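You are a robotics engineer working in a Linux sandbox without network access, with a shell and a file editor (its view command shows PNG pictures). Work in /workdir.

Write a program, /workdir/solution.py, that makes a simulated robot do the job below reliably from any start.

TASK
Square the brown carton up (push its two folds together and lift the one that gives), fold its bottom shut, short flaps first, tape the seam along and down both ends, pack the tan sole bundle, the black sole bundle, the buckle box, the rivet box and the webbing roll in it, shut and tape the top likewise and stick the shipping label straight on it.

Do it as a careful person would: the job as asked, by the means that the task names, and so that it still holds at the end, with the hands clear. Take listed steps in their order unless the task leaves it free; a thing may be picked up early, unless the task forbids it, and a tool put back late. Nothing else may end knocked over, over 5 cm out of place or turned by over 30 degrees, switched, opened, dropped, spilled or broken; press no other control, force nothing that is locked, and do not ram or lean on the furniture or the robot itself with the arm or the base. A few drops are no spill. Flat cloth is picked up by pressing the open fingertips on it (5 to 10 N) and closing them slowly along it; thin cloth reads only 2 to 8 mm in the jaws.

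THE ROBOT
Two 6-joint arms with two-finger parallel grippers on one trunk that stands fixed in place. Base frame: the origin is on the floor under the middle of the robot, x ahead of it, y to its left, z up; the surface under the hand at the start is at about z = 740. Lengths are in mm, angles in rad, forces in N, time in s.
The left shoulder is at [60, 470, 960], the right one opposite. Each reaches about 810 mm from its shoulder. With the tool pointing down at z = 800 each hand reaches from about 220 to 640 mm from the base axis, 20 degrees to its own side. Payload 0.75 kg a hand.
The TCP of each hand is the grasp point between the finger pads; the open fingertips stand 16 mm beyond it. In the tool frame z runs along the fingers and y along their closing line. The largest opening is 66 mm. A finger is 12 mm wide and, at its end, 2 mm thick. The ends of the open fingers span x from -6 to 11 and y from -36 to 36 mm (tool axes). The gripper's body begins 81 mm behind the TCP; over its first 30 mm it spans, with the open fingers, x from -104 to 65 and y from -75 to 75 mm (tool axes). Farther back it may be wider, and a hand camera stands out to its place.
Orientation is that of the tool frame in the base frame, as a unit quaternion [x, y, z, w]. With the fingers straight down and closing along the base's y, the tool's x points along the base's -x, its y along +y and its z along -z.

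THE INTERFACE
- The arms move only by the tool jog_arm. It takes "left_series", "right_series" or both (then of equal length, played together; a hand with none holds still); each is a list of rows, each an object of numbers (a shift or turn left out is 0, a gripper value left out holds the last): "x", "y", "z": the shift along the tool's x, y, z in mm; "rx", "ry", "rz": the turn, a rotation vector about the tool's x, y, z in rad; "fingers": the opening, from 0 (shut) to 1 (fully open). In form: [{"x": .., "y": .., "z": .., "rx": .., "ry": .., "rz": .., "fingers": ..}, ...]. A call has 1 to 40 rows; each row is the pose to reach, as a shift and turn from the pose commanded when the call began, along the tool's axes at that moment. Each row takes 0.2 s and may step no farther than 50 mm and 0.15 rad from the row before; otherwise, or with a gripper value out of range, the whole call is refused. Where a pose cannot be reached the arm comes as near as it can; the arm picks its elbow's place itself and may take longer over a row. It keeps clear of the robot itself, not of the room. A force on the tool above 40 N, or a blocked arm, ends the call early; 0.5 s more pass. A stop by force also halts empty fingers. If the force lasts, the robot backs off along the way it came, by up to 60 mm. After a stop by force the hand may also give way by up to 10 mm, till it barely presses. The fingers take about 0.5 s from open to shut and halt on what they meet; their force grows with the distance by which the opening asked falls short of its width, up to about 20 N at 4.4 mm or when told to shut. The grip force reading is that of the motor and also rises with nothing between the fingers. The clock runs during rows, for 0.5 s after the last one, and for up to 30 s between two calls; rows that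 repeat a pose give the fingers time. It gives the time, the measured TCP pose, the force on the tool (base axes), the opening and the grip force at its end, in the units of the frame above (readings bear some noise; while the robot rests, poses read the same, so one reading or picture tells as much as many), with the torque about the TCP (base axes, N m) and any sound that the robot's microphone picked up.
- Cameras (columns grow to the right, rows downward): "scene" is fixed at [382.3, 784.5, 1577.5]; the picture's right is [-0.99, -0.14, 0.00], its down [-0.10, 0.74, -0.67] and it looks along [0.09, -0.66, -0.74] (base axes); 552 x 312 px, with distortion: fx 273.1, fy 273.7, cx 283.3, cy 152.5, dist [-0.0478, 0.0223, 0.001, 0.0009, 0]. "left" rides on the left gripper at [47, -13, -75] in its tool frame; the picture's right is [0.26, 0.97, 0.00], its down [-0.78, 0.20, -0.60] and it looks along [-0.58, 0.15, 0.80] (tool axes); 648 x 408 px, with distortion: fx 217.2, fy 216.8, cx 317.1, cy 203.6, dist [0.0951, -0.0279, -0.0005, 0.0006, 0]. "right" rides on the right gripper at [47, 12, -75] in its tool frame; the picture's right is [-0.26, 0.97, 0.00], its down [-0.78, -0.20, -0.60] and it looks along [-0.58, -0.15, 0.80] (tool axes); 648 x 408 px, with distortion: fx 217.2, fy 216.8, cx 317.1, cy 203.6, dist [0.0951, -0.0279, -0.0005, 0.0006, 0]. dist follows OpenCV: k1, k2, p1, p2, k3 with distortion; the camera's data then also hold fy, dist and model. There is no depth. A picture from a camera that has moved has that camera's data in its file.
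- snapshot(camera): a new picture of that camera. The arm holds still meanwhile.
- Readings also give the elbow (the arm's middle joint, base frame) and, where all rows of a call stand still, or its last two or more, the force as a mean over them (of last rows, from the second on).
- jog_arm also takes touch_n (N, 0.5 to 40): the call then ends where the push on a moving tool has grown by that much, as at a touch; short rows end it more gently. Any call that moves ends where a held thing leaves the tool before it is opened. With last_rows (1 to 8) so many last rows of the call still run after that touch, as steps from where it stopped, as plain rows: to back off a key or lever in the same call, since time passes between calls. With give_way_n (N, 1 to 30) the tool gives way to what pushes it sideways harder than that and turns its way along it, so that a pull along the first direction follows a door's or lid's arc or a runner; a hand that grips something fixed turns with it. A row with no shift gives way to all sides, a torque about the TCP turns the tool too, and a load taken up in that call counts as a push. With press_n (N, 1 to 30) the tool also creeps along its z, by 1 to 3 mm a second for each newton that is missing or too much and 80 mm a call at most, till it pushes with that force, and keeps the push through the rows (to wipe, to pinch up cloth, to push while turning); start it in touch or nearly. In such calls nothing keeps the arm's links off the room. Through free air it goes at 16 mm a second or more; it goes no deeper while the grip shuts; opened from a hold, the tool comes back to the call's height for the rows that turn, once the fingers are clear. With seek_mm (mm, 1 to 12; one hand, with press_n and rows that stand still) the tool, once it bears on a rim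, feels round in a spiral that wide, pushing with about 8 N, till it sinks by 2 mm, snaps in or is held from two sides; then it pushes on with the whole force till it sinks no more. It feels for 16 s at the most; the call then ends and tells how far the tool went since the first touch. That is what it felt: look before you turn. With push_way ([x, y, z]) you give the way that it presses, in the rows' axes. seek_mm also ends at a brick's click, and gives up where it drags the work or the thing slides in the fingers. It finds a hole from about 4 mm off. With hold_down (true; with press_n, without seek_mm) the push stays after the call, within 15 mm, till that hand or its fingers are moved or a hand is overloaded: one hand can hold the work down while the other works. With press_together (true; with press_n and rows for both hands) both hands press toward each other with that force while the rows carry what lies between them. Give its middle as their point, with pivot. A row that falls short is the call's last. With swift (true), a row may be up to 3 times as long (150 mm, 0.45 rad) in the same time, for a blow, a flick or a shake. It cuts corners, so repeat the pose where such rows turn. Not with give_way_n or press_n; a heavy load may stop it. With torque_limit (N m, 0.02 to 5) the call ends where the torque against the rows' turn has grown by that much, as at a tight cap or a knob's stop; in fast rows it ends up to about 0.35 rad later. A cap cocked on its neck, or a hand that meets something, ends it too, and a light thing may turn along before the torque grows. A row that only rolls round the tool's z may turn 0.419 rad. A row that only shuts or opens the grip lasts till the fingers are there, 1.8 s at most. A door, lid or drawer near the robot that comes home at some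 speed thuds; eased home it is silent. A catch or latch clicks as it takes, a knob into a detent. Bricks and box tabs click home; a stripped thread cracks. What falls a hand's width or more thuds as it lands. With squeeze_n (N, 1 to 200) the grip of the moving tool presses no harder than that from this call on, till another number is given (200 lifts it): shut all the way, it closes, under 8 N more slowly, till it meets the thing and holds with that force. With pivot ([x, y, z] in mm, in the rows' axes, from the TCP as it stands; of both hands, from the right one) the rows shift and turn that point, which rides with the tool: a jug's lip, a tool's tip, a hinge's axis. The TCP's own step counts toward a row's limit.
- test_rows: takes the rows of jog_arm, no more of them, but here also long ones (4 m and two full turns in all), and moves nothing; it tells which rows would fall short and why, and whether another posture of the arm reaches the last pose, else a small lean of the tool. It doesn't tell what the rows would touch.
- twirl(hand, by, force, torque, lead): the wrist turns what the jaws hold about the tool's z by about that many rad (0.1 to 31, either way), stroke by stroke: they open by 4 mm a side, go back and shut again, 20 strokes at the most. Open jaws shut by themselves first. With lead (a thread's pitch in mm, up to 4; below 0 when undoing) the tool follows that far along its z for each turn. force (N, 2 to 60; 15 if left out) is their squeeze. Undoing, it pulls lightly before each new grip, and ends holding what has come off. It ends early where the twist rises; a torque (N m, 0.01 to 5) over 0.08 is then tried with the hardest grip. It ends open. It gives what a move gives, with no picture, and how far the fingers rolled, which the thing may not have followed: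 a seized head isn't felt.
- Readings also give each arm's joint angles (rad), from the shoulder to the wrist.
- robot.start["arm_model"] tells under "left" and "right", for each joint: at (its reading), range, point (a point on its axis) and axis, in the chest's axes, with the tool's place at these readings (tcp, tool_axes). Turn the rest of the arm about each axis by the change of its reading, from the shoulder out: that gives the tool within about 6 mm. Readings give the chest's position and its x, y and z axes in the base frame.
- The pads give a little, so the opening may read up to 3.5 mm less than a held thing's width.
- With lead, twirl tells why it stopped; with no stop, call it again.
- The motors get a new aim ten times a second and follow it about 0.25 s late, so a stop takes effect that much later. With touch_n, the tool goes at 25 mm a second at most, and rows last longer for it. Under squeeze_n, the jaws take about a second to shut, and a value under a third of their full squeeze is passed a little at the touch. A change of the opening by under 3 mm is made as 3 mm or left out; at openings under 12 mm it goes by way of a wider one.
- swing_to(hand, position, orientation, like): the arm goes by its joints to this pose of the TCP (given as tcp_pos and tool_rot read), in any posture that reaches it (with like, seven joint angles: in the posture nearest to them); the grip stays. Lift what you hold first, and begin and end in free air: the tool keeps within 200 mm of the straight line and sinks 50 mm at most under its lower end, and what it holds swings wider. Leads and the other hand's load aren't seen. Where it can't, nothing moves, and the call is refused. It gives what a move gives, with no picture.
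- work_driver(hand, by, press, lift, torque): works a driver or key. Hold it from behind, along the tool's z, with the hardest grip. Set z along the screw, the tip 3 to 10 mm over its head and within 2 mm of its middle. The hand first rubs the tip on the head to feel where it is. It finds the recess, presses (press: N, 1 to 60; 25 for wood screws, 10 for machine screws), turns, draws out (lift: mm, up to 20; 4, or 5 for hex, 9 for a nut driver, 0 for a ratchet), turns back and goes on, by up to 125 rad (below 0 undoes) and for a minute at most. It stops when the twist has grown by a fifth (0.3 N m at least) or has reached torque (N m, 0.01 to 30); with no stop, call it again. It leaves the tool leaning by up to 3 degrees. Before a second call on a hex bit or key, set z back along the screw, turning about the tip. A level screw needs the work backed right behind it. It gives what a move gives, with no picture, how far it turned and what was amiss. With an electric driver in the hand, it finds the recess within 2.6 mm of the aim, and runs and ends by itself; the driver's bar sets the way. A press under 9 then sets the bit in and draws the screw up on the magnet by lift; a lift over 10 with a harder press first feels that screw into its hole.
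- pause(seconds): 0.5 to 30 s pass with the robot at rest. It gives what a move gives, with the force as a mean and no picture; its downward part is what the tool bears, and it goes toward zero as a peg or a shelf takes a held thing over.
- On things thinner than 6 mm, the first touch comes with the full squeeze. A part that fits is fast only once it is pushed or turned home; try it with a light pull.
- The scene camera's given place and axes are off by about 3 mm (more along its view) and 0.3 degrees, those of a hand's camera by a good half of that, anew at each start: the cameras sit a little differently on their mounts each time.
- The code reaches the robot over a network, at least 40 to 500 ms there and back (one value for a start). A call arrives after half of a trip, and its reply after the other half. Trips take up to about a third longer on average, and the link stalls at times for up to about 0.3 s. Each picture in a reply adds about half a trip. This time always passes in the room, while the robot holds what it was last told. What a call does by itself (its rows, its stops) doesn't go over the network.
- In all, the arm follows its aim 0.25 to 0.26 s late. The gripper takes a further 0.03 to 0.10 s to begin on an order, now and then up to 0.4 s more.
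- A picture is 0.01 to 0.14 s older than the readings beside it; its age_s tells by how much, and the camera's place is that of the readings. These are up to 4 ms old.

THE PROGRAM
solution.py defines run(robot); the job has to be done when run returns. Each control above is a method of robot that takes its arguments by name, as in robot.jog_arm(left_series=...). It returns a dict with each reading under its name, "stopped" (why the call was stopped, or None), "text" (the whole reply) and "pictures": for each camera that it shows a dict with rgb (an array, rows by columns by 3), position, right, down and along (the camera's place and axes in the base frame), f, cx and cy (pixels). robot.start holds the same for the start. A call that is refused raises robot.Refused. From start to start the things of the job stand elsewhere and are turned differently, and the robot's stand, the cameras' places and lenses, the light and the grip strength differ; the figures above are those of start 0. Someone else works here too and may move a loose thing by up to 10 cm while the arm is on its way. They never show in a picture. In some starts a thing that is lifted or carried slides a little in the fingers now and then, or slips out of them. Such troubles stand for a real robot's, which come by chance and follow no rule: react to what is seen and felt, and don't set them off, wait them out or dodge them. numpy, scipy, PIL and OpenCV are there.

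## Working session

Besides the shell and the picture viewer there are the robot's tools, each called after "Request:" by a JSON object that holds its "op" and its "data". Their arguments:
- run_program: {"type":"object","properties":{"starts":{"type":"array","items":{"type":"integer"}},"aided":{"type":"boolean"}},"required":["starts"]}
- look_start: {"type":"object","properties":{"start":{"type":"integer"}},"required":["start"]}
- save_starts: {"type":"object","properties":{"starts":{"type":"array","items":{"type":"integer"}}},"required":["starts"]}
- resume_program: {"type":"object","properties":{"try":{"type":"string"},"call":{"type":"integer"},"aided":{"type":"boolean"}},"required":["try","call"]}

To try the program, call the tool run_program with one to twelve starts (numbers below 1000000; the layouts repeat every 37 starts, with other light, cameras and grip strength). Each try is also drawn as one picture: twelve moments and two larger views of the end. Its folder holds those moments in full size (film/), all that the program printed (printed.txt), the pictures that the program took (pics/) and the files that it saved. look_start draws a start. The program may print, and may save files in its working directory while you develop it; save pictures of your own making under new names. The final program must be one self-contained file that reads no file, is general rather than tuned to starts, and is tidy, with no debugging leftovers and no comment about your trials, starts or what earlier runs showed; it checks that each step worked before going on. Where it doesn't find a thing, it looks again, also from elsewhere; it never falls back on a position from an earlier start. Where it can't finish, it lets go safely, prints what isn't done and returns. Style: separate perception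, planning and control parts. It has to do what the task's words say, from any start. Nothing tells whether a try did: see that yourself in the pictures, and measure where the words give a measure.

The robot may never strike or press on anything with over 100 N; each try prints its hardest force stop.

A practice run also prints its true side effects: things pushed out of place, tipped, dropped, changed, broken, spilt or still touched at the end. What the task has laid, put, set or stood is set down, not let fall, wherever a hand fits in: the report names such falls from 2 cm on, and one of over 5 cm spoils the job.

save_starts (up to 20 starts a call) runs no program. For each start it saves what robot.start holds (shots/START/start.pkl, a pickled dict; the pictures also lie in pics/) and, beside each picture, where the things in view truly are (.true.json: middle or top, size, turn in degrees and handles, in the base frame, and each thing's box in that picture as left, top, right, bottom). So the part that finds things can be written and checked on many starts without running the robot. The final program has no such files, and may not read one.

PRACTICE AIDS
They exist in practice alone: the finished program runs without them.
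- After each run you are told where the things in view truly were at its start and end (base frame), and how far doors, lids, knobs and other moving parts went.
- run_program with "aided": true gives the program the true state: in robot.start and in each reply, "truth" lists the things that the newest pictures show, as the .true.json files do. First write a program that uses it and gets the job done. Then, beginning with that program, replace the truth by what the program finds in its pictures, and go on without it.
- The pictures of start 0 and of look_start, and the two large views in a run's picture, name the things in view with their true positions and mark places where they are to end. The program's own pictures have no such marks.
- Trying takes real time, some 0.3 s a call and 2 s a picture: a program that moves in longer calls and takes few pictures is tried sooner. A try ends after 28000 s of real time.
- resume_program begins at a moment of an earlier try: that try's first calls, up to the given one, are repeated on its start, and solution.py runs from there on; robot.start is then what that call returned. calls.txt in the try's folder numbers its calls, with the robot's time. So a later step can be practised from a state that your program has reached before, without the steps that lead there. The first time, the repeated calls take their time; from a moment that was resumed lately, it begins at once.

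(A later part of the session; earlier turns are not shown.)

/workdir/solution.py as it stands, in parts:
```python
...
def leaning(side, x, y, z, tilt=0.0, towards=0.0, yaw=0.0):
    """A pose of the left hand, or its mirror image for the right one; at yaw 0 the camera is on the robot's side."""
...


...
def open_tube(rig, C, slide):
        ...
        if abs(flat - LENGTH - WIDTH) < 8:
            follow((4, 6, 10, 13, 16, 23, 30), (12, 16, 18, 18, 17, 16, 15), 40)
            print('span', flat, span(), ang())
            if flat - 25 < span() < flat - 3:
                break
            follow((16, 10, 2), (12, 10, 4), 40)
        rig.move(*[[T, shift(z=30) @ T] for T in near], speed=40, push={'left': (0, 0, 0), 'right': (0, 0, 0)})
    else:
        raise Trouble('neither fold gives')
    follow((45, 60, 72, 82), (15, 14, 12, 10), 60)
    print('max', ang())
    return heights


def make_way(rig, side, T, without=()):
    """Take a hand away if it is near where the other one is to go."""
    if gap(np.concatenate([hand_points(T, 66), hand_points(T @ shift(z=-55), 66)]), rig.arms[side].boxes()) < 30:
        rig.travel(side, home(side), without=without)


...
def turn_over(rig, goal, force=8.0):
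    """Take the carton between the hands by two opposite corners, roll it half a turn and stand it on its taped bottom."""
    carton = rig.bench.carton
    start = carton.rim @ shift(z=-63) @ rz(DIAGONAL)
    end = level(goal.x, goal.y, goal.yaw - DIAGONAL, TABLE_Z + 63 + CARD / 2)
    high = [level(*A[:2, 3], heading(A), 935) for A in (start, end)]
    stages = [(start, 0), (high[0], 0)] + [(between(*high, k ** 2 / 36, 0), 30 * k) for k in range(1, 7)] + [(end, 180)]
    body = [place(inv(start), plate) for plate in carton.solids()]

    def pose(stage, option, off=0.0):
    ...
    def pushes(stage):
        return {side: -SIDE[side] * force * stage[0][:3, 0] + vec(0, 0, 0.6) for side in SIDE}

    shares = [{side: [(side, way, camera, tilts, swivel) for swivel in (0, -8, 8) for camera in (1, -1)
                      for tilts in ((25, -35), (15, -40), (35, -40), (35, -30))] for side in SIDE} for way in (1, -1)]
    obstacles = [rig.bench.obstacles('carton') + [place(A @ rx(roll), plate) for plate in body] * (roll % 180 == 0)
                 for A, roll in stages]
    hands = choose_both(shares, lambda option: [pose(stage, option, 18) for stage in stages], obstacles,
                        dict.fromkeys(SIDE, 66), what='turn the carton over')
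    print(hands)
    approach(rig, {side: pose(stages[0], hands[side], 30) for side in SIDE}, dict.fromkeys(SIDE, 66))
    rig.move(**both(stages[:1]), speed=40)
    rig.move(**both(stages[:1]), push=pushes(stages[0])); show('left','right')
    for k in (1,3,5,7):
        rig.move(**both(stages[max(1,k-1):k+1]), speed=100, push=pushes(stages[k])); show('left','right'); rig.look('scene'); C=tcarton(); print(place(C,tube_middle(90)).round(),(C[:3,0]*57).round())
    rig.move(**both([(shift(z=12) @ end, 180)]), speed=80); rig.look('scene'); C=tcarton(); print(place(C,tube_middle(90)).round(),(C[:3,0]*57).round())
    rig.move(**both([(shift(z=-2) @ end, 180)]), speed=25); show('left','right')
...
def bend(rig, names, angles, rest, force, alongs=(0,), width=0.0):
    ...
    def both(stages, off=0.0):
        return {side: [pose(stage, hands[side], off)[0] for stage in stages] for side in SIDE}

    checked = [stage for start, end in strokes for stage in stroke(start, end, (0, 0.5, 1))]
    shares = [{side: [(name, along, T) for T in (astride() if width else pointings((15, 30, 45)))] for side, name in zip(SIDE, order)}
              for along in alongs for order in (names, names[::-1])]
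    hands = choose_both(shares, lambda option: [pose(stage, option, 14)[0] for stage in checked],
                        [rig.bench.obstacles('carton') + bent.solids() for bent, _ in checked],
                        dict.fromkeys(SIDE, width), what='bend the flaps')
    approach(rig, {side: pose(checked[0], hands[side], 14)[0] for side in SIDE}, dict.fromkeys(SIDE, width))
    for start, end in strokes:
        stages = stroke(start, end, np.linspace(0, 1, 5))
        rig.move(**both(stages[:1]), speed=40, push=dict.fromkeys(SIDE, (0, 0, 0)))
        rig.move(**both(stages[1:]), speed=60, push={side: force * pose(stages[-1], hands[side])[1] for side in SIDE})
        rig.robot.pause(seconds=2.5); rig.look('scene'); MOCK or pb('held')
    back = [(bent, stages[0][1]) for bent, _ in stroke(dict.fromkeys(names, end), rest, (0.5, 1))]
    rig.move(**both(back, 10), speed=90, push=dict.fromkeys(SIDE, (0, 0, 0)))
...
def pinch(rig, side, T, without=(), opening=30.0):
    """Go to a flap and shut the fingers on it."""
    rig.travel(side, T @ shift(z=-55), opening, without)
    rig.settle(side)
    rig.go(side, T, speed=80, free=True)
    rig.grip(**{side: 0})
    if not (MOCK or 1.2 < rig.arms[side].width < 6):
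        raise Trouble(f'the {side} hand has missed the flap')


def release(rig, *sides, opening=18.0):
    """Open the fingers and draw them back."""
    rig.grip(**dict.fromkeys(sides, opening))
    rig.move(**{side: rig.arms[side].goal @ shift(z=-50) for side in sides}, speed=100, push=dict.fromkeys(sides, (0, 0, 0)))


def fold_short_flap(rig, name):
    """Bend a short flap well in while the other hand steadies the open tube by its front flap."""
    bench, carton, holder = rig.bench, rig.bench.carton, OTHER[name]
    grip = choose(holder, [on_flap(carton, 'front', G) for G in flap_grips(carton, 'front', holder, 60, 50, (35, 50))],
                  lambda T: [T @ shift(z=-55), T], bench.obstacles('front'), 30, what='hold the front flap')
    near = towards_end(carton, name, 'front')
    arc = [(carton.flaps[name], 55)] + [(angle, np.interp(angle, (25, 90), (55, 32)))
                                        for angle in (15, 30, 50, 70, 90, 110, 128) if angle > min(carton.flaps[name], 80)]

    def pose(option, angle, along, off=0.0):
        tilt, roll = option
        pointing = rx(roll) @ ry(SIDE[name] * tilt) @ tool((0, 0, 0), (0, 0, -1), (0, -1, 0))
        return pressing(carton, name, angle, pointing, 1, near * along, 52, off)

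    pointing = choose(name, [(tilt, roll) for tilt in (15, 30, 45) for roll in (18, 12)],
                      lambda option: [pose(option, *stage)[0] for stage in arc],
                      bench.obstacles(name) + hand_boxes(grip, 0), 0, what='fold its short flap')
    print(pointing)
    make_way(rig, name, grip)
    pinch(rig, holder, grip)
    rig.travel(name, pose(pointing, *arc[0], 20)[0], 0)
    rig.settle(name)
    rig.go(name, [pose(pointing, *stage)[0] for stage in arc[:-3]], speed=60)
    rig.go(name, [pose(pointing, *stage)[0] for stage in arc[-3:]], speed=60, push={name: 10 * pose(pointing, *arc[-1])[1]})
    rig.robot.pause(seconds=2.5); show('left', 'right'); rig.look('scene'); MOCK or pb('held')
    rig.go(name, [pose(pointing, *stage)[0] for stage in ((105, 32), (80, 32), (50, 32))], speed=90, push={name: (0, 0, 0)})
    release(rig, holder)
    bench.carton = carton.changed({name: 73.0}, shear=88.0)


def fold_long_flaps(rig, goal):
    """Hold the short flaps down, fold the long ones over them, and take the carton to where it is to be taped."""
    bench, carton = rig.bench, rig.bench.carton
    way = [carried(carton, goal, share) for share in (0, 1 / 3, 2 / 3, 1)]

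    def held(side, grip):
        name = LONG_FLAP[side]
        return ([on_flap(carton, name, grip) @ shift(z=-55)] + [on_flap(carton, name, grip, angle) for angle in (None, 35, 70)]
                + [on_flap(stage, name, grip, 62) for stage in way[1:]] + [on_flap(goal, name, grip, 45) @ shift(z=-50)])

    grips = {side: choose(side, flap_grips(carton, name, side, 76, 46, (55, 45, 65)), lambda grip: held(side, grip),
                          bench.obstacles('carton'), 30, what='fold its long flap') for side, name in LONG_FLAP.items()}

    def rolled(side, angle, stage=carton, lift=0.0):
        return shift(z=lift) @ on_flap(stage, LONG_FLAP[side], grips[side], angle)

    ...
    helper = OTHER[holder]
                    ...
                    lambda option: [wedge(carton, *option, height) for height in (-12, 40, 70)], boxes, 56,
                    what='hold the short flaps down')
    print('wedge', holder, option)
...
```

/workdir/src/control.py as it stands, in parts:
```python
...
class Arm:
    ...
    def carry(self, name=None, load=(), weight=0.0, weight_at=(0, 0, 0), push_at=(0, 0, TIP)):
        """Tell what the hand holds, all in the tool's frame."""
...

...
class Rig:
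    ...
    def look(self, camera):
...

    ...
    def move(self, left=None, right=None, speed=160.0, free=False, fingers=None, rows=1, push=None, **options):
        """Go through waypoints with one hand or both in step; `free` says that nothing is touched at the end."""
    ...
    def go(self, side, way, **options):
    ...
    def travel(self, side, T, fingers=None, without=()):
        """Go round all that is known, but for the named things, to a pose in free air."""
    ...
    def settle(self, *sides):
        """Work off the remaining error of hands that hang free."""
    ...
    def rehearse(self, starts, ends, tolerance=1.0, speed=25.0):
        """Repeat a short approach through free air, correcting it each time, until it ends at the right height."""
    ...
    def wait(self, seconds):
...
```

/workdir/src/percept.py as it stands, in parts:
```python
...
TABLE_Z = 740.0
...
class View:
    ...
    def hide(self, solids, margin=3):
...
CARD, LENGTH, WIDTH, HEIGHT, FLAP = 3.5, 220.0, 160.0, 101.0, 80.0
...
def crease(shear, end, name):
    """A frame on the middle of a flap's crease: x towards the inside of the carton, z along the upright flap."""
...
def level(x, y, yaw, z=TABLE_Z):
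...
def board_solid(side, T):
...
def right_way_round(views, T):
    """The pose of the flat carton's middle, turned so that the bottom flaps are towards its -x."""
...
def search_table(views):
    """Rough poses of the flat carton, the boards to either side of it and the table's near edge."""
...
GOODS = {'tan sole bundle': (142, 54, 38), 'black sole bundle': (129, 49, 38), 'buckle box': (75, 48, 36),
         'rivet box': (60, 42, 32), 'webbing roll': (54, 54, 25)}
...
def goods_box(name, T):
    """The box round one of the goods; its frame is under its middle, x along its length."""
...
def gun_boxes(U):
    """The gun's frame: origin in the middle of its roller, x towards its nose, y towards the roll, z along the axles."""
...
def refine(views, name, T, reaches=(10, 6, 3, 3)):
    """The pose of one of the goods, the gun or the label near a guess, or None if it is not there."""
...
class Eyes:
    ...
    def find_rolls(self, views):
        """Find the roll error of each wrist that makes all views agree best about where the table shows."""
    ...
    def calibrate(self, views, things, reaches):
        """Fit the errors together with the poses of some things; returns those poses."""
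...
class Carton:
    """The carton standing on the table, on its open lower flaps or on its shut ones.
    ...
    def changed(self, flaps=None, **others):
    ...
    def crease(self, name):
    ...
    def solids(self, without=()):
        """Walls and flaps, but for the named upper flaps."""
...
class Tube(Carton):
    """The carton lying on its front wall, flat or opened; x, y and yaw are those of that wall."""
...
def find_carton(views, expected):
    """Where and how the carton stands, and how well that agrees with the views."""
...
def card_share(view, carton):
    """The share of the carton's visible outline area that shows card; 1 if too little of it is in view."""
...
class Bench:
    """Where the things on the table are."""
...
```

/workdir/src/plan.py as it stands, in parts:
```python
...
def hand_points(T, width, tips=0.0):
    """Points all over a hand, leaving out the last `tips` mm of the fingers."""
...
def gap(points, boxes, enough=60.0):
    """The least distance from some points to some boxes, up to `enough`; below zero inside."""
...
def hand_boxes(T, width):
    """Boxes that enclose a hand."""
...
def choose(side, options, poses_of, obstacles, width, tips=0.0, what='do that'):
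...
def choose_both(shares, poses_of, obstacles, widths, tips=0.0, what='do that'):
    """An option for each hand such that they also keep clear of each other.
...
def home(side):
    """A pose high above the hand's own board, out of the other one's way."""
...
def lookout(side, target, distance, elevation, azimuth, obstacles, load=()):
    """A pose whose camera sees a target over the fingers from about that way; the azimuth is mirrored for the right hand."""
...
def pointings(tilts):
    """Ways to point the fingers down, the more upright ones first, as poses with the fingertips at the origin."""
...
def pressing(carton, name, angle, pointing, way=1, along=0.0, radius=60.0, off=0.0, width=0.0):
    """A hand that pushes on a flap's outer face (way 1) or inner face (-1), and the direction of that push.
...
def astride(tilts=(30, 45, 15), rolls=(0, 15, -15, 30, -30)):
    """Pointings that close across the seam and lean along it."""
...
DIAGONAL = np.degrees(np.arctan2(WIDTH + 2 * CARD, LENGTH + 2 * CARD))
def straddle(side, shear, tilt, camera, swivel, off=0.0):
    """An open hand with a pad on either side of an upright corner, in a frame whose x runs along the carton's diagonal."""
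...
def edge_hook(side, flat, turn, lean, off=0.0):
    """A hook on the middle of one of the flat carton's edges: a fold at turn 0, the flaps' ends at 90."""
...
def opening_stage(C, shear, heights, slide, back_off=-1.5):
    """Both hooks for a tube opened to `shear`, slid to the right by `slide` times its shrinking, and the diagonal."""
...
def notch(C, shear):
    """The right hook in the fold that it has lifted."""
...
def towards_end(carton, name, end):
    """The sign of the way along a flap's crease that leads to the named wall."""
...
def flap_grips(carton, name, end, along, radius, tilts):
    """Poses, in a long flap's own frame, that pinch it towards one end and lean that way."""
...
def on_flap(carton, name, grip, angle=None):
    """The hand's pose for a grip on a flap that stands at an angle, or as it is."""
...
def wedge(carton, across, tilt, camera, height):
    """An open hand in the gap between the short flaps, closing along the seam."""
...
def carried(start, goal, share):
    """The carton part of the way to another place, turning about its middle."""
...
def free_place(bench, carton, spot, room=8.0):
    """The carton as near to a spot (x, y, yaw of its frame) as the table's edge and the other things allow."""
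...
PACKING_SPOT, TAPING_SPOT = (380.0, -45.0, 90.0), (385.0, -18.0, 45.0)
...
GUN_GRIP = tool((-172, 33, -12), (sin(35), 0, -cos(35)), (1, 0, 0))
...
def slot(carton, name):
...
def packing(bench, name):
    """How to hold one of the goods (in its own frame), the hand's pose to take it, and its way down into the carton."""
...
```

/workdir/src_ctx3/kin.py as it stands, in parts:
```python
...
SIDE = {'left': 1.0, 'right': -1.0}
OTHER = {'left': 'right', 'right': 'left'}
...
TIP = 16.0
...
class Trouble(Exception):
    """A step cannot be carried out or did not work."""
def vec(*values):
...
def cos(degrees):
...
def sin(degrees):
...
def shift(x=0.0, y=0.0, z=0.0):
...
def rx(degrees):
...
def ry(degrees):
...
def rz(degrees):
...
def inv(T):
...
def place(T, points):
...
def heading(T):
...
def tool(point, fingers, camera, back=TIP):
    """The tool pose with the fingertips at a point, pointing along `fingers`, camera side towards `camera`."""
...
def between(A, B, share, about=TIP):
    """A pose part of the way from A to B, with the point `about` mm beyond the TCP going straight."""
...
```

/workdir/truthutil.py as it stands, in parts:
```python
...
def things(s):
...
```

```bash
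cd /workdir && cat lay.py | head -40; cat truthutil.py; python3 lay.py 2>/dev/null | head -45
```

```text
from vlib import *
import truthutil
for s in range(37):
    T=truthutil.things(s); d=pickle.load(open(f'shots/{s}/start.pkl','rb'))
    def c(n): return np.array(T[n]['centre'][:2]) if n in T else None
    yaw=T['brown carton inside']['yaw']+90; top=np.array(T['brown carton inside']['top'])
    mid=place(shift(*top)@rz(yaw),(45,-80,0))[:2]
    f=lambda n:(f"{c(n)[0]:.0f},{c(n)[1]:.0f},{T[n]['yaw']:.0f}" if n in T else '-')
    print(s,f'C {mid[0]:.0f},{mid[1]:.0f},{yaw:.0f}','tan',f('tan sole bundle'),'roll',f('webbing roll'),'gun',f('red tape gun'),'lab',f('shipping label'),'cam',(d['pictures']['scene']['position']/10).round().astype(int))
import json,glob,pickle
def things(s):
    T={}
    for c in ('scene','left','right'):
        for t in json.load(open(f'shots/{s}/pics/000_{c}.true.json'))['things']:
            T.setdefault(t['name'],t)
    return T
0 C 401,67,-4 tan 565,-374,83 roll 453,-200,80 gun 455,356,-2 lab 532,503,-92 cam [ 38  78 158]
1 C 440,20,0 tan 405,-250,-87 roll 545,-403,-90 gun - lab 525,460,-90 cam [ 14  68 155]
2 C 442,13,7 tan 402,-246,-85 roll 547,-394,-88 gun 438,310,-4 lab 519,455,-94 cam [ -5 -83 232]
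3 C 440,-27,-9 tan 402,-287,-89 roll 535,-446,-92 gun - lab 525,410,-90 cam [ 47 -79 154]
4 C 498,21,2 tan 456,-230,-85 roll 602,-377,-88 gun 494,308,-2 lab 571,454,-92 cam [ 24  74 148]
5 C 422,-30,-16 tan 433,-285,-100 roll 534,-466,-103 gun - lab 525,410,-90 cam [  18 -111  159]
6 C 428,46,69 tan 393,-234,-91 roll 523,-396,-94 gun - lab 494,457,-92 cam [ 14 -96 172]
7 C 410,70,-2 tan 364,-173,-88 roll 503,-328,-91 gun 454,360,0 lab 525,510,-90 cam [ 60  89 138]
8 C 422,11,-7 tan 493,-246,-94 roll 614,-415,-97 gun 507,312,-1 lab 582,460,-91 cam [ 20 103 176]
9 C 485,80,-10 tan 438,-178,-95 roll 556,-348,-98 gun 454,360,0 lab 525,510,-90 cam [-41  99 205]
10 C 422,21,3 tan 428,-230,-96 roll 543,-403,-99 gun - lab 516,463,-87 cam [ 24 -84 171]
11 C 360,14,-3 tan 387,-232,-91 roll 516,-395,-94 gun - lab 490,457,-91 cam [ 28  78 150]
12 C 405,-24,-2 tan 370,-340,-66 roll 556,-434,-69 gun - lab 493,410,-88 cam [  6  68 147]
13 C 422,-18,-3 tan 393,-295,-79 roll 553,-427,-82 gun 455,262,-2 lab 532,409,-92 cam [  5 -53 161]
14 C 442,119,-1 tan 403,-127,-87 roll 542,-281,-90 gun 473,408,-2 lab 550,555,-92 cam [ 44  91 148]
15 C 442,20,7 tan 352,-251,-78 roll 515,-379,-81 gun - lab 495,457,-90 cam [ 15  74 149]
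16 C 482,68,8 tan 471,-191,-80 roll 629,-325,-83 gun 504,360,0 lab 575,510,-90 cam [ 30  79 155]
17 C 474,-21,-6 tan 491,-268,-91 roll 621,-430,-94 gun 493,257,1 lab 561,408,-89 cam [ 31 -99 207]
18 C 491,65,-10 tan 514,-185,-93 roll 637,-353,-96 gun 553,361,0 lab 625,510,-90 cam [ 37 -88 169]
19 C 369,-76,-1 tan 345,-328,-83 roll 495,-472,-86 gun 411,206,-1 lab 485,354,-91 cam [ 46  63 155]
20 C 382,-32,3 tan 359,-280,-82 roll 512,-420,-85 gun 427,262,-2 lab 503,410,-92 cam [ 16 -72 148]
21 C 383,48,-4 tan 424,-239,-78 roll 587,-367,-81 gun - lab 526,506,-89 cam [-57  93 202]
22 C 475,-19,-6 tan 381,-439,-4 roll 549,-317,-7 gun - lab 575,410,-90 cam [ 32  61 160]
23 C 474,81,5 tan 405,-199,-87 roll 545,-352,-90 gun 454,360,0 lab 525,510,-90 cam [ 36  86 146]
24 C 458,-54,3 tan 475,-300,-83 roll 625,-444,-86 gun 504,260,0 lab 575,410,-90 cam [ 51  59 166]
25 C 448,19,16 tan 393,-244,-83 roll 544,-386,-86 gun - lab 521,457,-91 cam [ 36  82 143]
26 C 473,15,10 tan 446,-253,-74 roll 616,-371,-77 gun 504,310,0 lab 575,460,-90 cam [ 26  76 156]
27 C 468,13,-3 tan 479,-243,-95 roll 596,-414,-98 gun - lab 595,449,-96 cam [ 35  68 160]
28 C 440,70,0 tan 426,-172,-84 roll 574,-318,-87 gun 455,356,4 lab 517,510,-86 cam [ 50  93 137]
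29 C 387,32,1 tan 419,-218,-86 roll 561,-369,-89 gun - lab 525,460,-90 cam [ 11 -57 155]
30 C 416,-71,4 tan 404,-336,-91 roll 533,-498,-94 gun 454,210,0 lab 525,360,-90 cam [ 23  62 154]
31 C 368,-110,1 tan 357,-346,-87 roll 497,-500,-90 gun 419,209,2 lab 486,360,-88 cam [   4 -133  200]
32 C 440,-80,0 tan 405,-350,-87 roll 545,-503,-90 gun 454,210,0 lab 525,360,-90 cam [ 16  63 150]
33 C 390,54,-6 tan 408,-193,-87 roll - gun 490,360,5 lab 549,515,-85 cam [  6  74 157]
34 C 428,-32,-1 tan 387,-279,-87 roll 526,-433,-90 gun 417,257,-2 lab 493,405,-92 cam [  11 -130  199]
35 C 479,-65,-6 tan 405,-327,-85 roll 549,-477,-88 gun - lab 525,360,-90 cam [ 21  47 166]
36 C 440,20,0 tan 427,-234,-79 roll 587,-366,-82 gun 457,312,-5 lab 541,454,-95 cam [ 22  79 144]
```

```bash
cd /workdir && ls -lt *.py | head -8; ls -lt /tmp/*.py /tmp/*.pkl 2>/dev/null | head; grep -l "search_goods" *.py /tmp/*.py 2>/dev/null; python3 - <<'E'
import truthutil,json
T=truthutil.things(0)
for n,t in T.items():
    if not n.startswith('brown'): print(n,{k:v for k,v in t.items() if k not in('name','box')})
E
for r in 072_start0 072_start6 072_start22; do cat runs/$r/printed.txt | head -3; done; cat runs/072_start0/calls.txt | tail -3
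```

```text
-rw-r--r-- 1 agent agent   674 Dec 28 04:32 t1.py
-rw-r--r-- 1 agent agent  1044 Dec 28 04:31 cal3.py
-rw-r--r-- 1 agent agent 89320 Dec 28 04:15 solution.py
-rw-r--r-- 1 agent agent   668 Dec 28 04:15 exp.py
-rw-r--r-- 1 agent agent   246 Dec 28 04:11 t7.py
-rw-r--r-- 1 agent agent  4125 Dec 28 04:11 vlib.py
-rw-r--r-- 1 agent agent   523 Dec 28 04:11 tlib.py
-rw-r--r-- 1 agent agent   764 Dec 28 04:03 t6.py
-rw-r--r-- 1 agent agent  1391 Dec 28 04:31 /tmp/c27.pkl
-rw-r--r-- 1 agent agent  1391 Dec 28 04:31 /tmp/c6.pkl
-rw-r--r-- 1 agent agent  1391 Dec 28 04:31 /tmp/c22.pkl
-rw-r--r-- 1 agent agent  1391 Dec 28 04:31 /tmp/c0.pkl
-rw-r--r-- 1 agent agent  1391 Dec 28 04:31 /tmp/c18.pkl
-rw-r--r-- 1 agent agent  1391 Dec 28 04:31 /tmp/c31.pkl
-rw-r--r-- 1 agent agent  1391 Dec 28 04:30 /tmp/c3.pkl
-rw-r--r-- 1 agent agent  1391 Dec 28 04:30 /tmp/c14.pkl
-rw-r--r-- 1 agent agent 33652 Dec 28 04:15 /tmp/log.pkl
-rw-r--r-- 1 agent agent  6209 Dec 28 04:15 /tmp/mark_cal.pkl
tan sole bundle {'centre': [565.0, -374.0, 768.0], 'size': [54.0, 142.0, 38.0], 'yaw': 83.0, 'tilt': 0, 'foot_top_z': [749.0, 787.0]}
black sole bundle {'centre': [580.0, -285.0, 768.0], 'size': [49.0, 129.0, 38.0], 'yaw': 83.0, 'tilt': 0, 'foot_top_z': [749.0, 787.0]}
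buckle box {'centre': [411.0, -356.0, 767.0], 'size': [48.0, 75.0, 36.0], 'yaw': 76.0, 'tilt': 0, 'foot_top_z': [749.0, 785.0]}
rivet box {'centre': [424.0, -279.0, 765.0], 'size': [42.0, 60.0, 32.0], 'yaw': 76.0, 'tilt': 0, 'foot_top_z': [749.0, 781.0]}
webbing roll {'centre': [453.0, -200.0, 761.0], 'size': [54.0, 54.0, 25.0], 'yaw': 80.0, 'tilt': 0, 'foot_top_z': [749.0, 774.0]}
shipping label {'centre': [532.0, 503.0, 824.0], 'size': [76.0, 114.0, 0.0], 'yaw': -92.0, 'tilt': 0, 'foot_top_z': [823.0, 825.0]}
red tape gun {'centre': [455.0, 356.0, 778.0], 'size': [307.0, 125.0, 58.0], 'yaw': -2.0, 'tilt': 0, 'foot_top_z': [749.0, 807.0], 'handles': [[361.0, 343.0, 778.0]]}
flat [402.9 148.3] -3.468959535421675 true [406.1 147. ] -3.9 edge 247.0532590955412 {'right': array([ 512.1, -287.4,   -9.2]), 'left': array([459.7, 431.5,  -2.1])}
[np.float64(0.73), np.float64(0.82), np.float64(0.81), np.float64(0.34)]
== mark cal at call 23
flat [352.2  73.7] 69.23238944558923 true [353.1  75. ] 69.0 edge 198.97965738924162 {'right': array([ 453.3, -313.8,   -3.4]), 'left': array([423. , 382.7,  -2.2])}
[np.float64(0.82), np.float64(0.88), np.float64(0.61), np.float64(0.18)]
== mark cal at call 23
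flat [482.5  59.9] -6.169478199233623 true [483.6  60.1] -6.3 edge 299.79566829905895 {'right': array([ 462.6, -382.8,   83.3]), 'left': array([509.1, 334.8,   0. ])}
[np.float64(0.8), np.float64(0.74), np.float64(0.8), np.float64(0.37)]
== mark cal at call 23
29 56.4 s snapshot
30 58.2 s jog_arm
31 58.5 s snapshot
```

```bash
cd /workdir && cat > src/job.py <<'E'


# ======================================================================
# Looking
# ======================================================================

SURVEY = [(380, 400, 1060, 0, 0, 0), (400, 110, 950, 20, -90, -30), (500, 110, 890, 20, -30, -30), (400, 110, 890, 0, -120, 90),
          (350, 230, 890, 40, 0, 0), (500, 350, 950, 40, -30, 120), (350, 350, 890, 40, -150, 30)]
FROM_ABOVE = [(330, 80, 180), (260, 70, 90), (330, 72, 0), (400, 75, 270)]
FROM_THE_SIDES = [{'left': (380, 35, 85), 'right': (380, 30, 110)}, dict.fromkeys(SIDE, (450, 60, 130))]


def look_from(rig, side, target, distance, elevation, azimuth):
    arm = rig.arms[side]
    obstacles = rig.bench.obstacles() + rig.arms[OTHER[side]].boxes()
    rig.travel(side, lookout(side, target, distance, elevation, azimuth, obstacles, arm.load), None if arm.holds else 66)


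def survey(rig, again):
    """Calibrate the arms and cameras on what lies on the table, and note where it lies."""
    views = []
    for left, right in zip(range(7), (0, 4, 5, 6, 1, 2, 3)):
        rig.move(leaning('left', *SURVEY[left]), leaning('right', *SURVEY[right]), free=True, fingers=66)
        views += [rig.look(camera) for camera in ('left', 'right', 'scene')[:2 if left % 3 else 3]]
    rig.eyes.find_rolls(views)
    found = rig.calibrate(views, search_table(views), (24, 18, 12, 8, 5, 3))
    rig.bench = Bench(found)
    for side, board in rig.bench.boards.items():
        steep = []
        for way in FROM_ABOVE[:2]:
            look_from(rig, side, place(board, (0, 0, 50)), *way)
            steep.append(rig.look(side))
        found.update(search_things(steep, BELONGS[side], rig.bench, board[:3, 3]))
        views += steep
    found['flat'] = right_way_round(views, found['flat'])
    rig.bench = Bench(rig.calibrate(views, found, (8, 5, 3, 3)))
    for name in BELONGS['left'] + BELONGS['right']:
        if name not in rig.bench.places:
            look_for(rig, name)


def look_for(rig, name):
    """Search for a thing from above its board, and then from above the table between the boards."""
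    bench = rig.bench
    side = 'left' if name in BELONGS['left'] else 'right'
    board, between_boards = bench.boards[side][:3, 3], vec(bench.carton.x, bench.carton.y + 170 * SIDE[side], TABLE_Z)
    for middle, way in [(middle, way) for way in FROM_ABOVE for middle in (board, between_boards)]:
        with suppress(Trouble):
            look_from(rig, side, middle + vec(0, 0, 50), *way)
            found = search_things([rig.look(side)], [name], bench, middle)
            if found:
                return bench.places.update(found)
    raise Trouble(f'the {name} is not to be seen')


def home_in(rig, side, name, hand_for, opening):
    """Bring a hand down to just above a thing, watching that thing on the way; `hand_for()` is the pose to take it."""
    bench = rig.bench
    for _ in range(4):
        if name not in bench.places:
            look_for(rig, name)
        aimed, views = bench.places[name], []
        rig.travel(side, shift(z=105) @ hand_for(), opening)
        for height in (105, 45):
            if views:
                rig.go(side, shift(z=height) @ hand_for(), speed=100, free=True)
            rig.settle(side)
            views.append(rig.look(side))
            seen = refine(views[-1:], name, bench.places.pop(name))
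            if seen is None:
                break
            bench.places[name] = seen
            if np.linalg.norm((seen - aimed)[:3, 3]) > 15:
                break
        else:
            return
    raise Trouble(f'the {name} does not stay where it was seen')


def carton_views(rig, *sides):
    """Pictures from some hands and the fixed camera, with all that could be mistaken for the carton blanked."""
    views = [rig.look(camera) for camera in (*sides, 'scene')]
    for view in views:
        view.hide(rig.bench.things() + [place(arm.pose, box) for arm in rig.arms.values() for box in arm.load])
    return views


def inspect(rig):
    """Look at the carton from three sides, unless that was the last thing done; notes and returns how it stands."""
    bench = rig.bench
    if bench.seen_at == rig.reply['t']:
        return bench.carton
    for ways in FROM_THE_SIDES:
        for side, way in ways.items():
            look_from(rig, side, bench.carton.middle, *way)
        views = carton_views(rig, *SIDE)
        for expected in dict.fromkeys((bench.carton, bench.last_seen)):
            carton, agreement = find_carton(views, expected)
            if agreement > 0.55:
                bench.carton = bench.last_seen = carton
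                bench.views, bench.seen_at = views, rig.reply['t']
                return carton
    raise Trouble('the carton is not to be made out')


def confirm(rig, *sides):
    """Make sure from close by that the carton is still where it was seen."""
    expect(min(card_share(view, rig.bench.carton) for view in carton_views(rig, *sides)) > 0.6, 'the carton has moved')


# ======================================================================
# Handling
# ======================================================================

LONG, SHORT = ('front', 'back'), ('right', 'left')
LONG_FLAP = {'left': 'back', 'right': 'front'}
NO_PUSH = dict.fromkeys(SIDE, (0, 0, 0))


def make_way(rig, side, T):
    """Take a hand away if it is near where the other one is to go."""
    if gap(np.concatenate([hand_points(T, 66), hand_points(T @ shift(z=-55), 66)]), rig.arms[side].boxes()) < 30:
        rig.travel(side, home(side))


def approach(rig, poses, width):
    """Bring both hands, one after the other, to poses in free air beside the carton."""
    make_way(rig, 'right', poses['left'])
    for side in SIDE:
        rig.travel(side, poses[side], width)
    rig.settle(*SIDE)
    confirm(rig, *SIDE)


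def pinch(rig, side, T, opening=30.0):
    """Go to a flap and shut the fingers on it."""
    rig.travel(side, T @ shift(z=-55), opening)
    rig.settle(side)
    confirm(rig, side)
    rig.go(side, T, speed=80, free=True)
    rig.grip(**{side: 0})
    expect(1.2 < rig.arms[side].width < 6, f'the {side} hand has missed the flap')


def release(rig, *sides, opening=18.0):
    """Open the fingers and draw them back."""
    rig.set_down = {}
    rig.grip(**dict.fromkeys(sides, opening))
    rig.move(**{side: rig.arms[side].goal @ shift(z=-50) for side in sides}, speed=100, push=NO_PUSH)


def shift_flat(rig, goal, force=6.0):
    """Take the flat carton between the hands by two opposite edges and slide it to another place."""
    bench = rig.bench
    way = [carried(bench.carton, goal, share) for share in np.linspace(0, 1, 7)]
    boards = [board_solid(side, T) for side, T in bench.boards.items()]
    lift = 16 * any(gap(np.concatenate(stage.solids()), boards) < 1 for stage in way[1:])
    shares = [{side: [(side, turn, lean) for lean in (0, 20, -20, 35, -35)] for side in SIDE} for turn in (0, -90, 90, 180)]
    hands = choose_both(shares, lambda option: [edge_hook(option[0], stage, *option[1:], 12) for stage in way],
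                        [bench.obstacles('carton')] * len(way), dict.fromkeys(SIDE, 66), 10, 'shift the carton')

    def both(stages, off=0.0, up=0.0):
        return {side: [shift(z=up) @ edge_hook(side, stage, *hands[side][1:], off) for stage in stages] for side in SIDE}

    def pushes(stage):
        return {side: place(rz(stage.yaw + hands[side][1]), (0, -SIDE[side] * force, 0)) for side in SIDE}

    def at(stage, off, up):
        return {side: poses[0] for side, poses in both([stage], off, up).items()}

    approach(rig, at(way[0], 14, 40), 66)
    rig.move(**at(way[0], 14, 14), speed=80, free=True)
    rig.rehearse(at(way[0], 14, 3), at(way[0], 6, 0))
    rig.move(**at(way[0], -1, 0), speed=15)
    rig.move(**at(way[0], -1, 0), push=pushes(way[0]))
    for stage in way:
        rig.move(**at(stage, -1, lift), speed=60, push=pushes(stage))
    bench.carton = goal
    rig.move(**at(goal, -1, 0), speed=30)
    rig.move(**at(goal, 10, 0), speed=40, push=NO_PUSH)
    rig.move(**at(goal, 12, 40))


def open_tube(rig):
    """Push the two folds together, lift the right one, and bend the tube far past square so that it stays open."""
    tube, left, right = rig.bench.carton, rig.arms['left'], rig.arms['right']
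    slide, shear = np.clip((tube.y + 30) / 138, 0, 1), max(tube.shear, 2)
    C = tube.frame @ shift(y=slide * WIDTH * (1 - cos(shear)))

    def hooks(back_off, up=0.0):
        return {side: shift(z=up) @ T for side, T in zip(SIDE, opening_stage(C, shear, heights, slide, back_off))}

    def span():
        return np.linalg.norm(place(left.pose, (0, 33, TIP)) - place(right.pose, (0, -33, TIP)))

    def follow(angles, forces, speed, rows=2):
        for angle, force in zip(angles, forces):
            if angle >= shear:
                L, R, way = opening_stage(C, angle, heights, slide)
                rig.move(L, R, speed=speed, rows=rows, push={'left': -force * way * (1, 1, 0), 'right': force * way})

    for heights in ((2, 8.5), (1.5, 10), (1, 7), (3, 8.5)):
        approach(rig, hooks(13, 40), 66)
        rig.move(**hooks(13, 16), speed=80, free=True)
        rig.rehearse(hooks(13, 3), hooks(5))
        rig.move(**hooks(-1.5), speed=12)
        follow((shear,), (8,), 10, rows=5)
        before = span()
        if abs(before - np.hypot(LENGTH + WIDTH * cos(shear), WIDTH * sin(shear))) < 8:
            follow((4, 6, 10, 13, 16, 23, 30), (12, 16, 18, 18, 17, 16, 15), 40)
            if shear > 15 or before - 25 < span() < before - 3:
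                break
            follow((16, 10, shear), (12, 10, 4), 40)
        rig.move(**{side: [hooks(5)[side], hooks(13, 40)[side]] for side in SIDE}, speed=40, push=NO_PUSH)
    else:
        raise Trouble('neither fold gives')
    follow((45, 60, 72, 82), (15, 14, 12, 10), 60)
    C, parted = C @ shift(y=9 - slide * WIDTH * (1 - cos(82))), left.goal
    rig.bench.carton = Tube(*C[:2, 3], tube.yaw, 56)

    def lean_on(angle, down, across, away=None):
        pushes = {'right': place(rz(tube.yaw), (0, across, -down)), **({'left': (0, 0, 0)} if away else {})}
        rig.move(away and shift(*place(rz(tube.yaw), (0, *away))) @ parted, notch(C, angle), speed=50, rows=3, push=pushes)

    for stage in ((88, 20, 7), (96, 20, 6, (30, 5)), (106, 16, 4, (80, 30)), (118, 12, 3, (130, 90)), (134, 11, 2)):
        lean_on(*stage)
    rig.wait(5)
    for stage in ((115, 8, 1), (95, 6, 1), (75, 4, 1), (60, 2, 0), (48, 0, 0)):
        lean_on(*stage)
    rig.go('right', [shift(y=-10, z=up) @ right.goal for up in (15, 90)], free=True)


def stand_carton(rig):
    """Take the empty carton by a long flap and stand it on the packing spot; a lying tube opens further as it hangs."""
    bench, carton = rig.bench, rig.bench.carton
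    lying = isinstance(carton, Tube)
    hanging = carton.changed(shear=max(carton.shear, 80)) if lying else carton
    goal = free_place(bench, Carton(0, 0, 0, hanging.shear, carton.legs, carton.flaps), PACKING_SPOT)

    def way(option):
        name, grip = option
        about = shift(*place(inv(hanging.crease(name)), hanging.middle))
        start, end = (stage.crease(name) @ about for stage in (carton, goal))
        high = shift(z=930 - start[2, 3] if lying else 15) @ start, shift(z=45 if lying else 15) @ end
        return [T @ inv(about) @ ry(carton.flaps[name]) @ grip
                for T in [start] + [between(*high, share, 0) for share in np.linspace(0, 1, 5)] + [shift(z=8) @ end, shift(z=-2) @ end]]

    def checked(option):
        poses = way(option)
        return [poses[0] @ shift(z=-55), *poses, poses[-1] @ shift(z=-50)]

    def grips(side):
        return [(name, grip) for tilt in (25, 35, 45, 15, 55) for name in (('back',) if lying else LONG)
                for grip in flap_grips(carton, name, side, -30 * SIDE[side] * -lying, 40, (tilt,))]

    side, option = choose_hand({side: grips(side) for side in ('right', 'left')}, checked, bench.obstacles('carton'), 40, 'take the carton')
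    poses = way(option)
    rig.travel(OTHER[side], home(OTHER[side]))
    pinch(rig, side, poses[0], 40)
    rig.set_down = {side: poses[::-1][-2:]}
    rig.go(side, poses[1:-2], speed=120, free=True)
    rig.set_down, bench.carton = {side: poses[-2:]}, goal
    expect(rig.arms[side].width > 1.2, 'the carton has slipped from the fingers')
    rig.go(side, poses[-2], speed=50)
    rig.go(side, poses[-1], speed=25)
    release(rig, side, opening=30)


def bend(rig, angles, rest, force, alongs=(0,), width=0.0):
    """Push the long flaps, one with each hand, to some angles in turn; they are expected to come to rest at `rest`."""
    carton = rig.bench.carton
    strokes = list(zip([carton.flaps] + [dict.fromkeys(LONG, angle) for angle in angles], angles))

    def stroke(start, end, shares):
        way = np.sign(end - start['front'])
        return [(carton.changed({name: start[name] + k * (end - start[name]) for name in LONG}), way) for k in shares]

    def pose(stage, option, off=0.0):
        (bent, way), (name, along, pointing) = stage, option
        return pressing(bent, name, bent.flaps[name], pointing, way, along, off=off, width=width)

    def both(stages, off=0.0):
        return {side: [pose(stage, hands[side], off)[0] for stage in stages] for side in SIDE}

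    checked = [stage for start, end in strokes for stage in stroke(start, end, (0, 0.5, 1))]
    shares = [{side: [(name, along, T) for T in (astride() if width else pointings((15, 30, 45)))] for side, name in zip(SIDE, order)}
              for along in alongs for order in (LONG, LONG[::-1])]
    hands = choose_both(shares, lambda option: [pose(stage, option, 14)[0] for stage in checked],
                        [rig.bench.obstacles('carton') + bent.solids() for bent, _ in checked],
                        dict.fromkeys(SIDE, width), what='bend the flaps')
    approach(rig, {side: pose(checked[0], hands[side], 14)[0] for side in SIDE}, width)
    for start, end in strokes:
        stages = stroke(start, end, np.linspace(0, 1, 5))
        rig.move(**both(stages[:1]), speed=40, push=NO_PUSH)
        rig.move(**both(stages[1:]), speed=60, push={side: force * pose(stages[-1], hands[side])[1] for side in SIDE})
        rig.wait(2.5)
    rig.bench.carton = carton.changed(dict.fromkeys(LONG, rest))
    back = [(bent, stages[0][1]) for bent, _ in stroke(dict.fromkeys(LONG, end), rest, (0.5, 1))]
    rig.move(**both(back, 10), speed=90, push=NO_PUSH)


def fold_short_flap(rig, name):
    """Bend a short flap well in while the other hand steadies the carton by its front flap."""
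    bench, carton, holder = rig.bench, rig.bench.carton, OTHER[name]
    grip = choose(holder, [on_flap(carton, 'front', G) for G in flap_grips(carton, 'front', holder, 60, 50, (35, 50))],
                  lambda T: [T @ shift(z=-55), T], bench.obstacles('front'), 30, what='hold the front flap')
    near = towards_end(carton, name, 'front')
    arc = [(carton.flaps[name], 55)] + [(angle, np.interp(angle, (25, 90), (55, 32)))
                                        for angle in (15, 30, 50, 70, 90, 110, 128) if angle > min(carton.flaps[name], 80)]

    def pose(option, angle, along, off=0.0):
        tilt, roll = option
        pointing = rx(roll) @ ry(SIDE[name] * tilt) @ tool((0, 0, 0), (0, 0, -1), (0, -1, 0))
        return pressing(carton, name, angle, pointing, 1, near * along, 52, off)

    pointing = choose(name, [(tilt, roll) for tilt in (15, 30, 45) for roll in (18, 12)],
                      lambda option: [pose(option, *stage)[0] for stage in arc],
                      bench.obstacles(name) + hand_boxes(grip, 0), 0, what='fold its short flap')
    make_way(rig, name, grip)
    pinch(rig, holder, grip)
    rig.travel(name, pose(pointing, *arc[0], 20)[0], 0)
    rig.settle(name)
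    rig.go(name, [pose(pointing, *stage)[0] for stage in arc[:-3]], speed=60)
    rig.go(name, [pose(pointing, *stage)[0] for stage in arc[-3:]], speed=60, push={name: 10 * pose(pointing, *arc[-1])[1]})
    rig.wait(2.5)
    rig.go(name, [pose(pointing, *stage)[0] for stage in ((105, 32), (80, 32), (50, 32))], speed=90, push=NO_PUSH)
    release(rig, holder)
    bench.carton = carton.changed({name: 73.0}, shear=88.0)


def fold_long_flaps(rig, goal):
    """Hold the short flaps down, fold the long ones over them, and take the carton by them to another place."""
    bench, carton = rig.bench, rig.bench.carton
    way = [carried(carton, goal, share) for share in (1 / 3, 2 / 3, 1)]

    def held(side, grip):
        name = LONG_FLAP[side]
        return ([on_flap(carton, name, grip) @ shift(z=-55)] + [on_flap(carton, name, grip, angle) for angle in (None, 35, 70)]
                + [on_flap(stage, name, grip, 62) for stage in way] + [on_flap(goal, name, grip, 45) @ shift(z=-50)])

    grips = {side: choose(side, flap_grips(carton, name, side, 76, 46, (55, 45, 65)), lambda grip: held(side, grip),
                          bench.obstacles('carton'), 30, what='fold its long flap') for side, name in LONG_FLAP.items()}
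    angles = {side: carton.flaps[name] for side, name in LONG_FLAP.items()}

    def rolled(side, angle=None, stage=carton, lift=0.0):
        return shift(z=lift) @ on_flap(stage, LONG_FLAP[side], grips[side], angle)

    def roll(side, low, high):
        rig.go(side, [rolled(side, angle) for angle in (15, 30, 45, 57, 70) if min(low, high - 1) < angle <= high], speed=60)

    locked = max(angles.values()) > 25
    helper = max(angles, key=angles.get) if locked else 'right' if carton.y > 0 else 'left'
    holder = OTHER[helper]
    if not locked:
        boxes = (bench.obstacles(*SHORT) + carton.changed({LONG_FLAP[helper]: 45}).solids(SHORT) + hand_boxes(rolled(helper, 45), 0))
        option = choose(holder, [(SIDE[helper] * across, tilt, camera) for tilt in (0, 7, 14, 21)
                                 for across in (12, 0, 24, -12, -24) for camera in (1, -1)],
                        lambda option: [wedge(carton, *option, height) for height in (-12, 40, 70)], boxes, 56,
                        what='hold the short flaps down')
    make_way(rig, holder, rolled(helper))
    pinch(rig, helper, rolled(helper))
    if not locked:
        rig.travel(holder, wedge(carton, *option, 60), 56)
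        rig.go(holder, wedge(carton, *option, 32), free=True)
        rig.settle(holder)
        rig.go(holder, wedge(carton, *option, -18), speed=40)
        roll(helper, angles[helper], 45)
        rig.go(holder, wedge(carton, *option, 85), speed=100, fingers=40)
    roll(helper, 45, 70)
    bench.carton = carton.changed({LONG_FLAP[helper]: 70, 'left': 88, 'right': 88})
    pinch(rig, holder, rolled(holder))
    roll(holder, angles[holder], 70)
    rig.wait(2)
    rig.set_down = {side: rolled(side, 62) for side in SIDE}
    rig.move(**{side: [rolled(side, 62), rolled(side, 62, lift=10)] for side in SIDE}, speed=40,
             push=dict.fromkeys(SIDE, (0, 0, 0.5 if carton.legs else 3.0)))
    rig.move(**{side: [rolled(side, 62, stage, 10) for stage in way] for side in SIDE}, speed=100)
    rig.set_down, bench.carton = {}, goal.changed({'front': 39, 'back': 39, 'left': 85, 'right': 85})
    rig.move(**{side: [rolled(side, angle, goal) for angle in (62, 48)] for side in SIDE}, speed=40, push=NO_PUSH)
    release(rig, *SIDE)


def flip(rig, goal, force=8.0):
    """Take the carton between the hands by two opposite corners, roll it half a turn and stand it on its taped bottom."""
    carton = rig.bench.carton
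    start = carton.rim @ shift(z=-63) @ rz(DIAGONAL)
    end = level(goal.x, goal.y, goal.yaw - DIAGONAL, TABLE_Z + 63 + CARD / 2)
    high = [level(*A[:2, 3], heading(A), 935) for A in (start, end)]
    stages = [(start, 0), (high[0], 0)] + [(between(*high, k ** 2 / 36, 0), 30 * k) for k in range(1, 7)] + [(end, 180)]
    body = [place(inv(start), plate) for plate in carton.solids()]

    def pose(stage, option, off=0.0):
        (A, roll), (side, way, camera, tilts, swivel) = stage, option
        return A @ rx(way * roll) @ straddle(side, carton.shear, np.interp(roll, (0, 180), tilts), camera, swivel, off)

    def both(stages, off=0.0):
        return {side: [pose(stage, hands[side], off) for stage in stages] for side in SIDE}

    def pushes(stage):
        return {side: -SIDE[side] * force * stage[0][:3, 0] + vec(0, 0, 0.6) for side in SIDE}

    shares = [{side: [(side, way, camera, tilts, swivel) for swivel in (0, -8, 8) for camera in (1, -1)
                      for tilts in ((25, -35), (15, -40), (35, -40), (35, -30))] for side in SIDE} for way in (1, -1)]
    obstacles = [rig.bench.obstacles('carton') + [place(A @ rx(roll), plate) for plate in body] * (roll % 180 == 0)
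                 for A, roll in stages]
    hands = choose_both(shares, lambda option: [pose(stage, option, 18) for stage in stages], obstacles,
                        dict.fromkeys(SIDE, 66), what='turn the carton over')
    approach(rig, {side: pose(stages[0], hands[side], 30) for side in SIDE}, 66)
    rig.move(**both(stages[:1]), speed=40)
    rig.move(**both(stages[:1]), push=pushes(stages[0]))
    expect(abs((rig.arms['left'].lag - rig.arms['right'].lag) @ start[:3, 0]) < 18, 'the hands have missed the corners')
    for k in (1, 3, 5, 7):
        rig.set_down = both(stages[k::-1] if k < 5 else stages[k - 1:])
        rig.bench.carton = carton if k < 5 else goal
        rig.move(**both(stages[max(1, k - 1):k + 1]), speed=100, push=pushes(stages[k]))
    rig.move(**both([(shift(z=12) @ end, 180)]), speed=80)
    rig.set_down = {}
    rig.move(**both([(shift(z=-2) @ end, 180)]), speed=25)
    rig.move(**both(stages[-1:], 30), speed=60, push=NO_PUSH)


def take_good(rig, name):
    bench, arm = rig.bench, rig.arms['right']
    length, width, height = GOODS[name]
    home_in(rig, 'right', name, lambda: packing(bench, name)[1], 66)
    grip, take, _ = packing(bench, name)
    rig.go('right', [shift(z=30) @ take, take], speed=60, free=True)
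    expect(np.linalg.norm(arm.lag) < 9, f'the fingers have landed on the {name}')
    rig.grip(12, right=0)
    expect(abs(arm.width - GRIP_WIDTHS[name]) < 7, f'the fingers have missed the {name}')
    arm.carry(name, [goods_box(name, inv(grip))], 1.5, place(inv(grip), (0, 0, height / 2)))
    arm.taken_at = take
    del bench.places[name]
    rig.go('right', shift(z=50) @ take, speed=80, free=True)
    return grip


def put_good(rig, name, way):
    """Set what the right hand holds down in the carton."""
    bench, arm = rig.bench, rig.arms['right']
    rig.travel('right', way[0])
    rig.settle('right')
    confirm(rig, 'right')
    rig.go('right', way[1:3], speed=100, free=True)
    rig.go('right', way[3], speed=30)
    expect(arm.width > 15, f'the {name} has slipped from the fingers')
    arm.carry()
    rig.grip(right=min(66, arm.width + 14))
    bench.packed[name] = inv(bench.carton.rim) @ slot(bench.carton, name)
    rig.go('right', [way[3] @ shift(z=-25), way[0]], free=True)


def put_back(rig, side):
    """Lay the gun, or one of the goods, down where it was taken from."""
    arm, name = rig.arms[side], rig.arms[side].holds
    T = arm.taken_at
    rig.travel(side, shift(z=45) @ T)
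    rig.settle(side)
    rig.go(side, shift(z=8) @ T, speed=50, free=True)
    rig.go(side, shift(z=-3) @ T, speed=20)
    rig.bench.places[name] = T @ arm.held
    arm.carry()
    rig.go(side, T, rows=2)
    rig.grip(**{side: min(66, arm.width + 24)})
    rig.go(side, shift(z=50) @ T, speed=80)


def take_gun(rig):
    bench, arm = rig.bench, rig.arms['left']
    home_in(rig, 'left', 'gun', lambda: bench.places['gun'] @ GUN_GRIP, 46)
    T, held = bench.places['gun'] @ GUN_GRIP, inv(GUN_GRIP)
    rig.go('left', [shift(z=35) @ T, T], speed=60, free=True)
    expect(np.linalg.norm(arm.lag) < 9, 'the fingers have landed on the gun')
    rig.grip(left=0)
    expect(abs(arm.width - GRIP_WIDTHS['gun']) < 4, 'the fingers have missed the gun')
    arm.carry('gun', gun_boxes(held), 4.0, place(held, (-130, 45, 0)), held[:3, 3])
    del bench.places['gun']
    rig.go('left', shift(z=45) @ T, speed=50)
E
```

```text
(no output)
```

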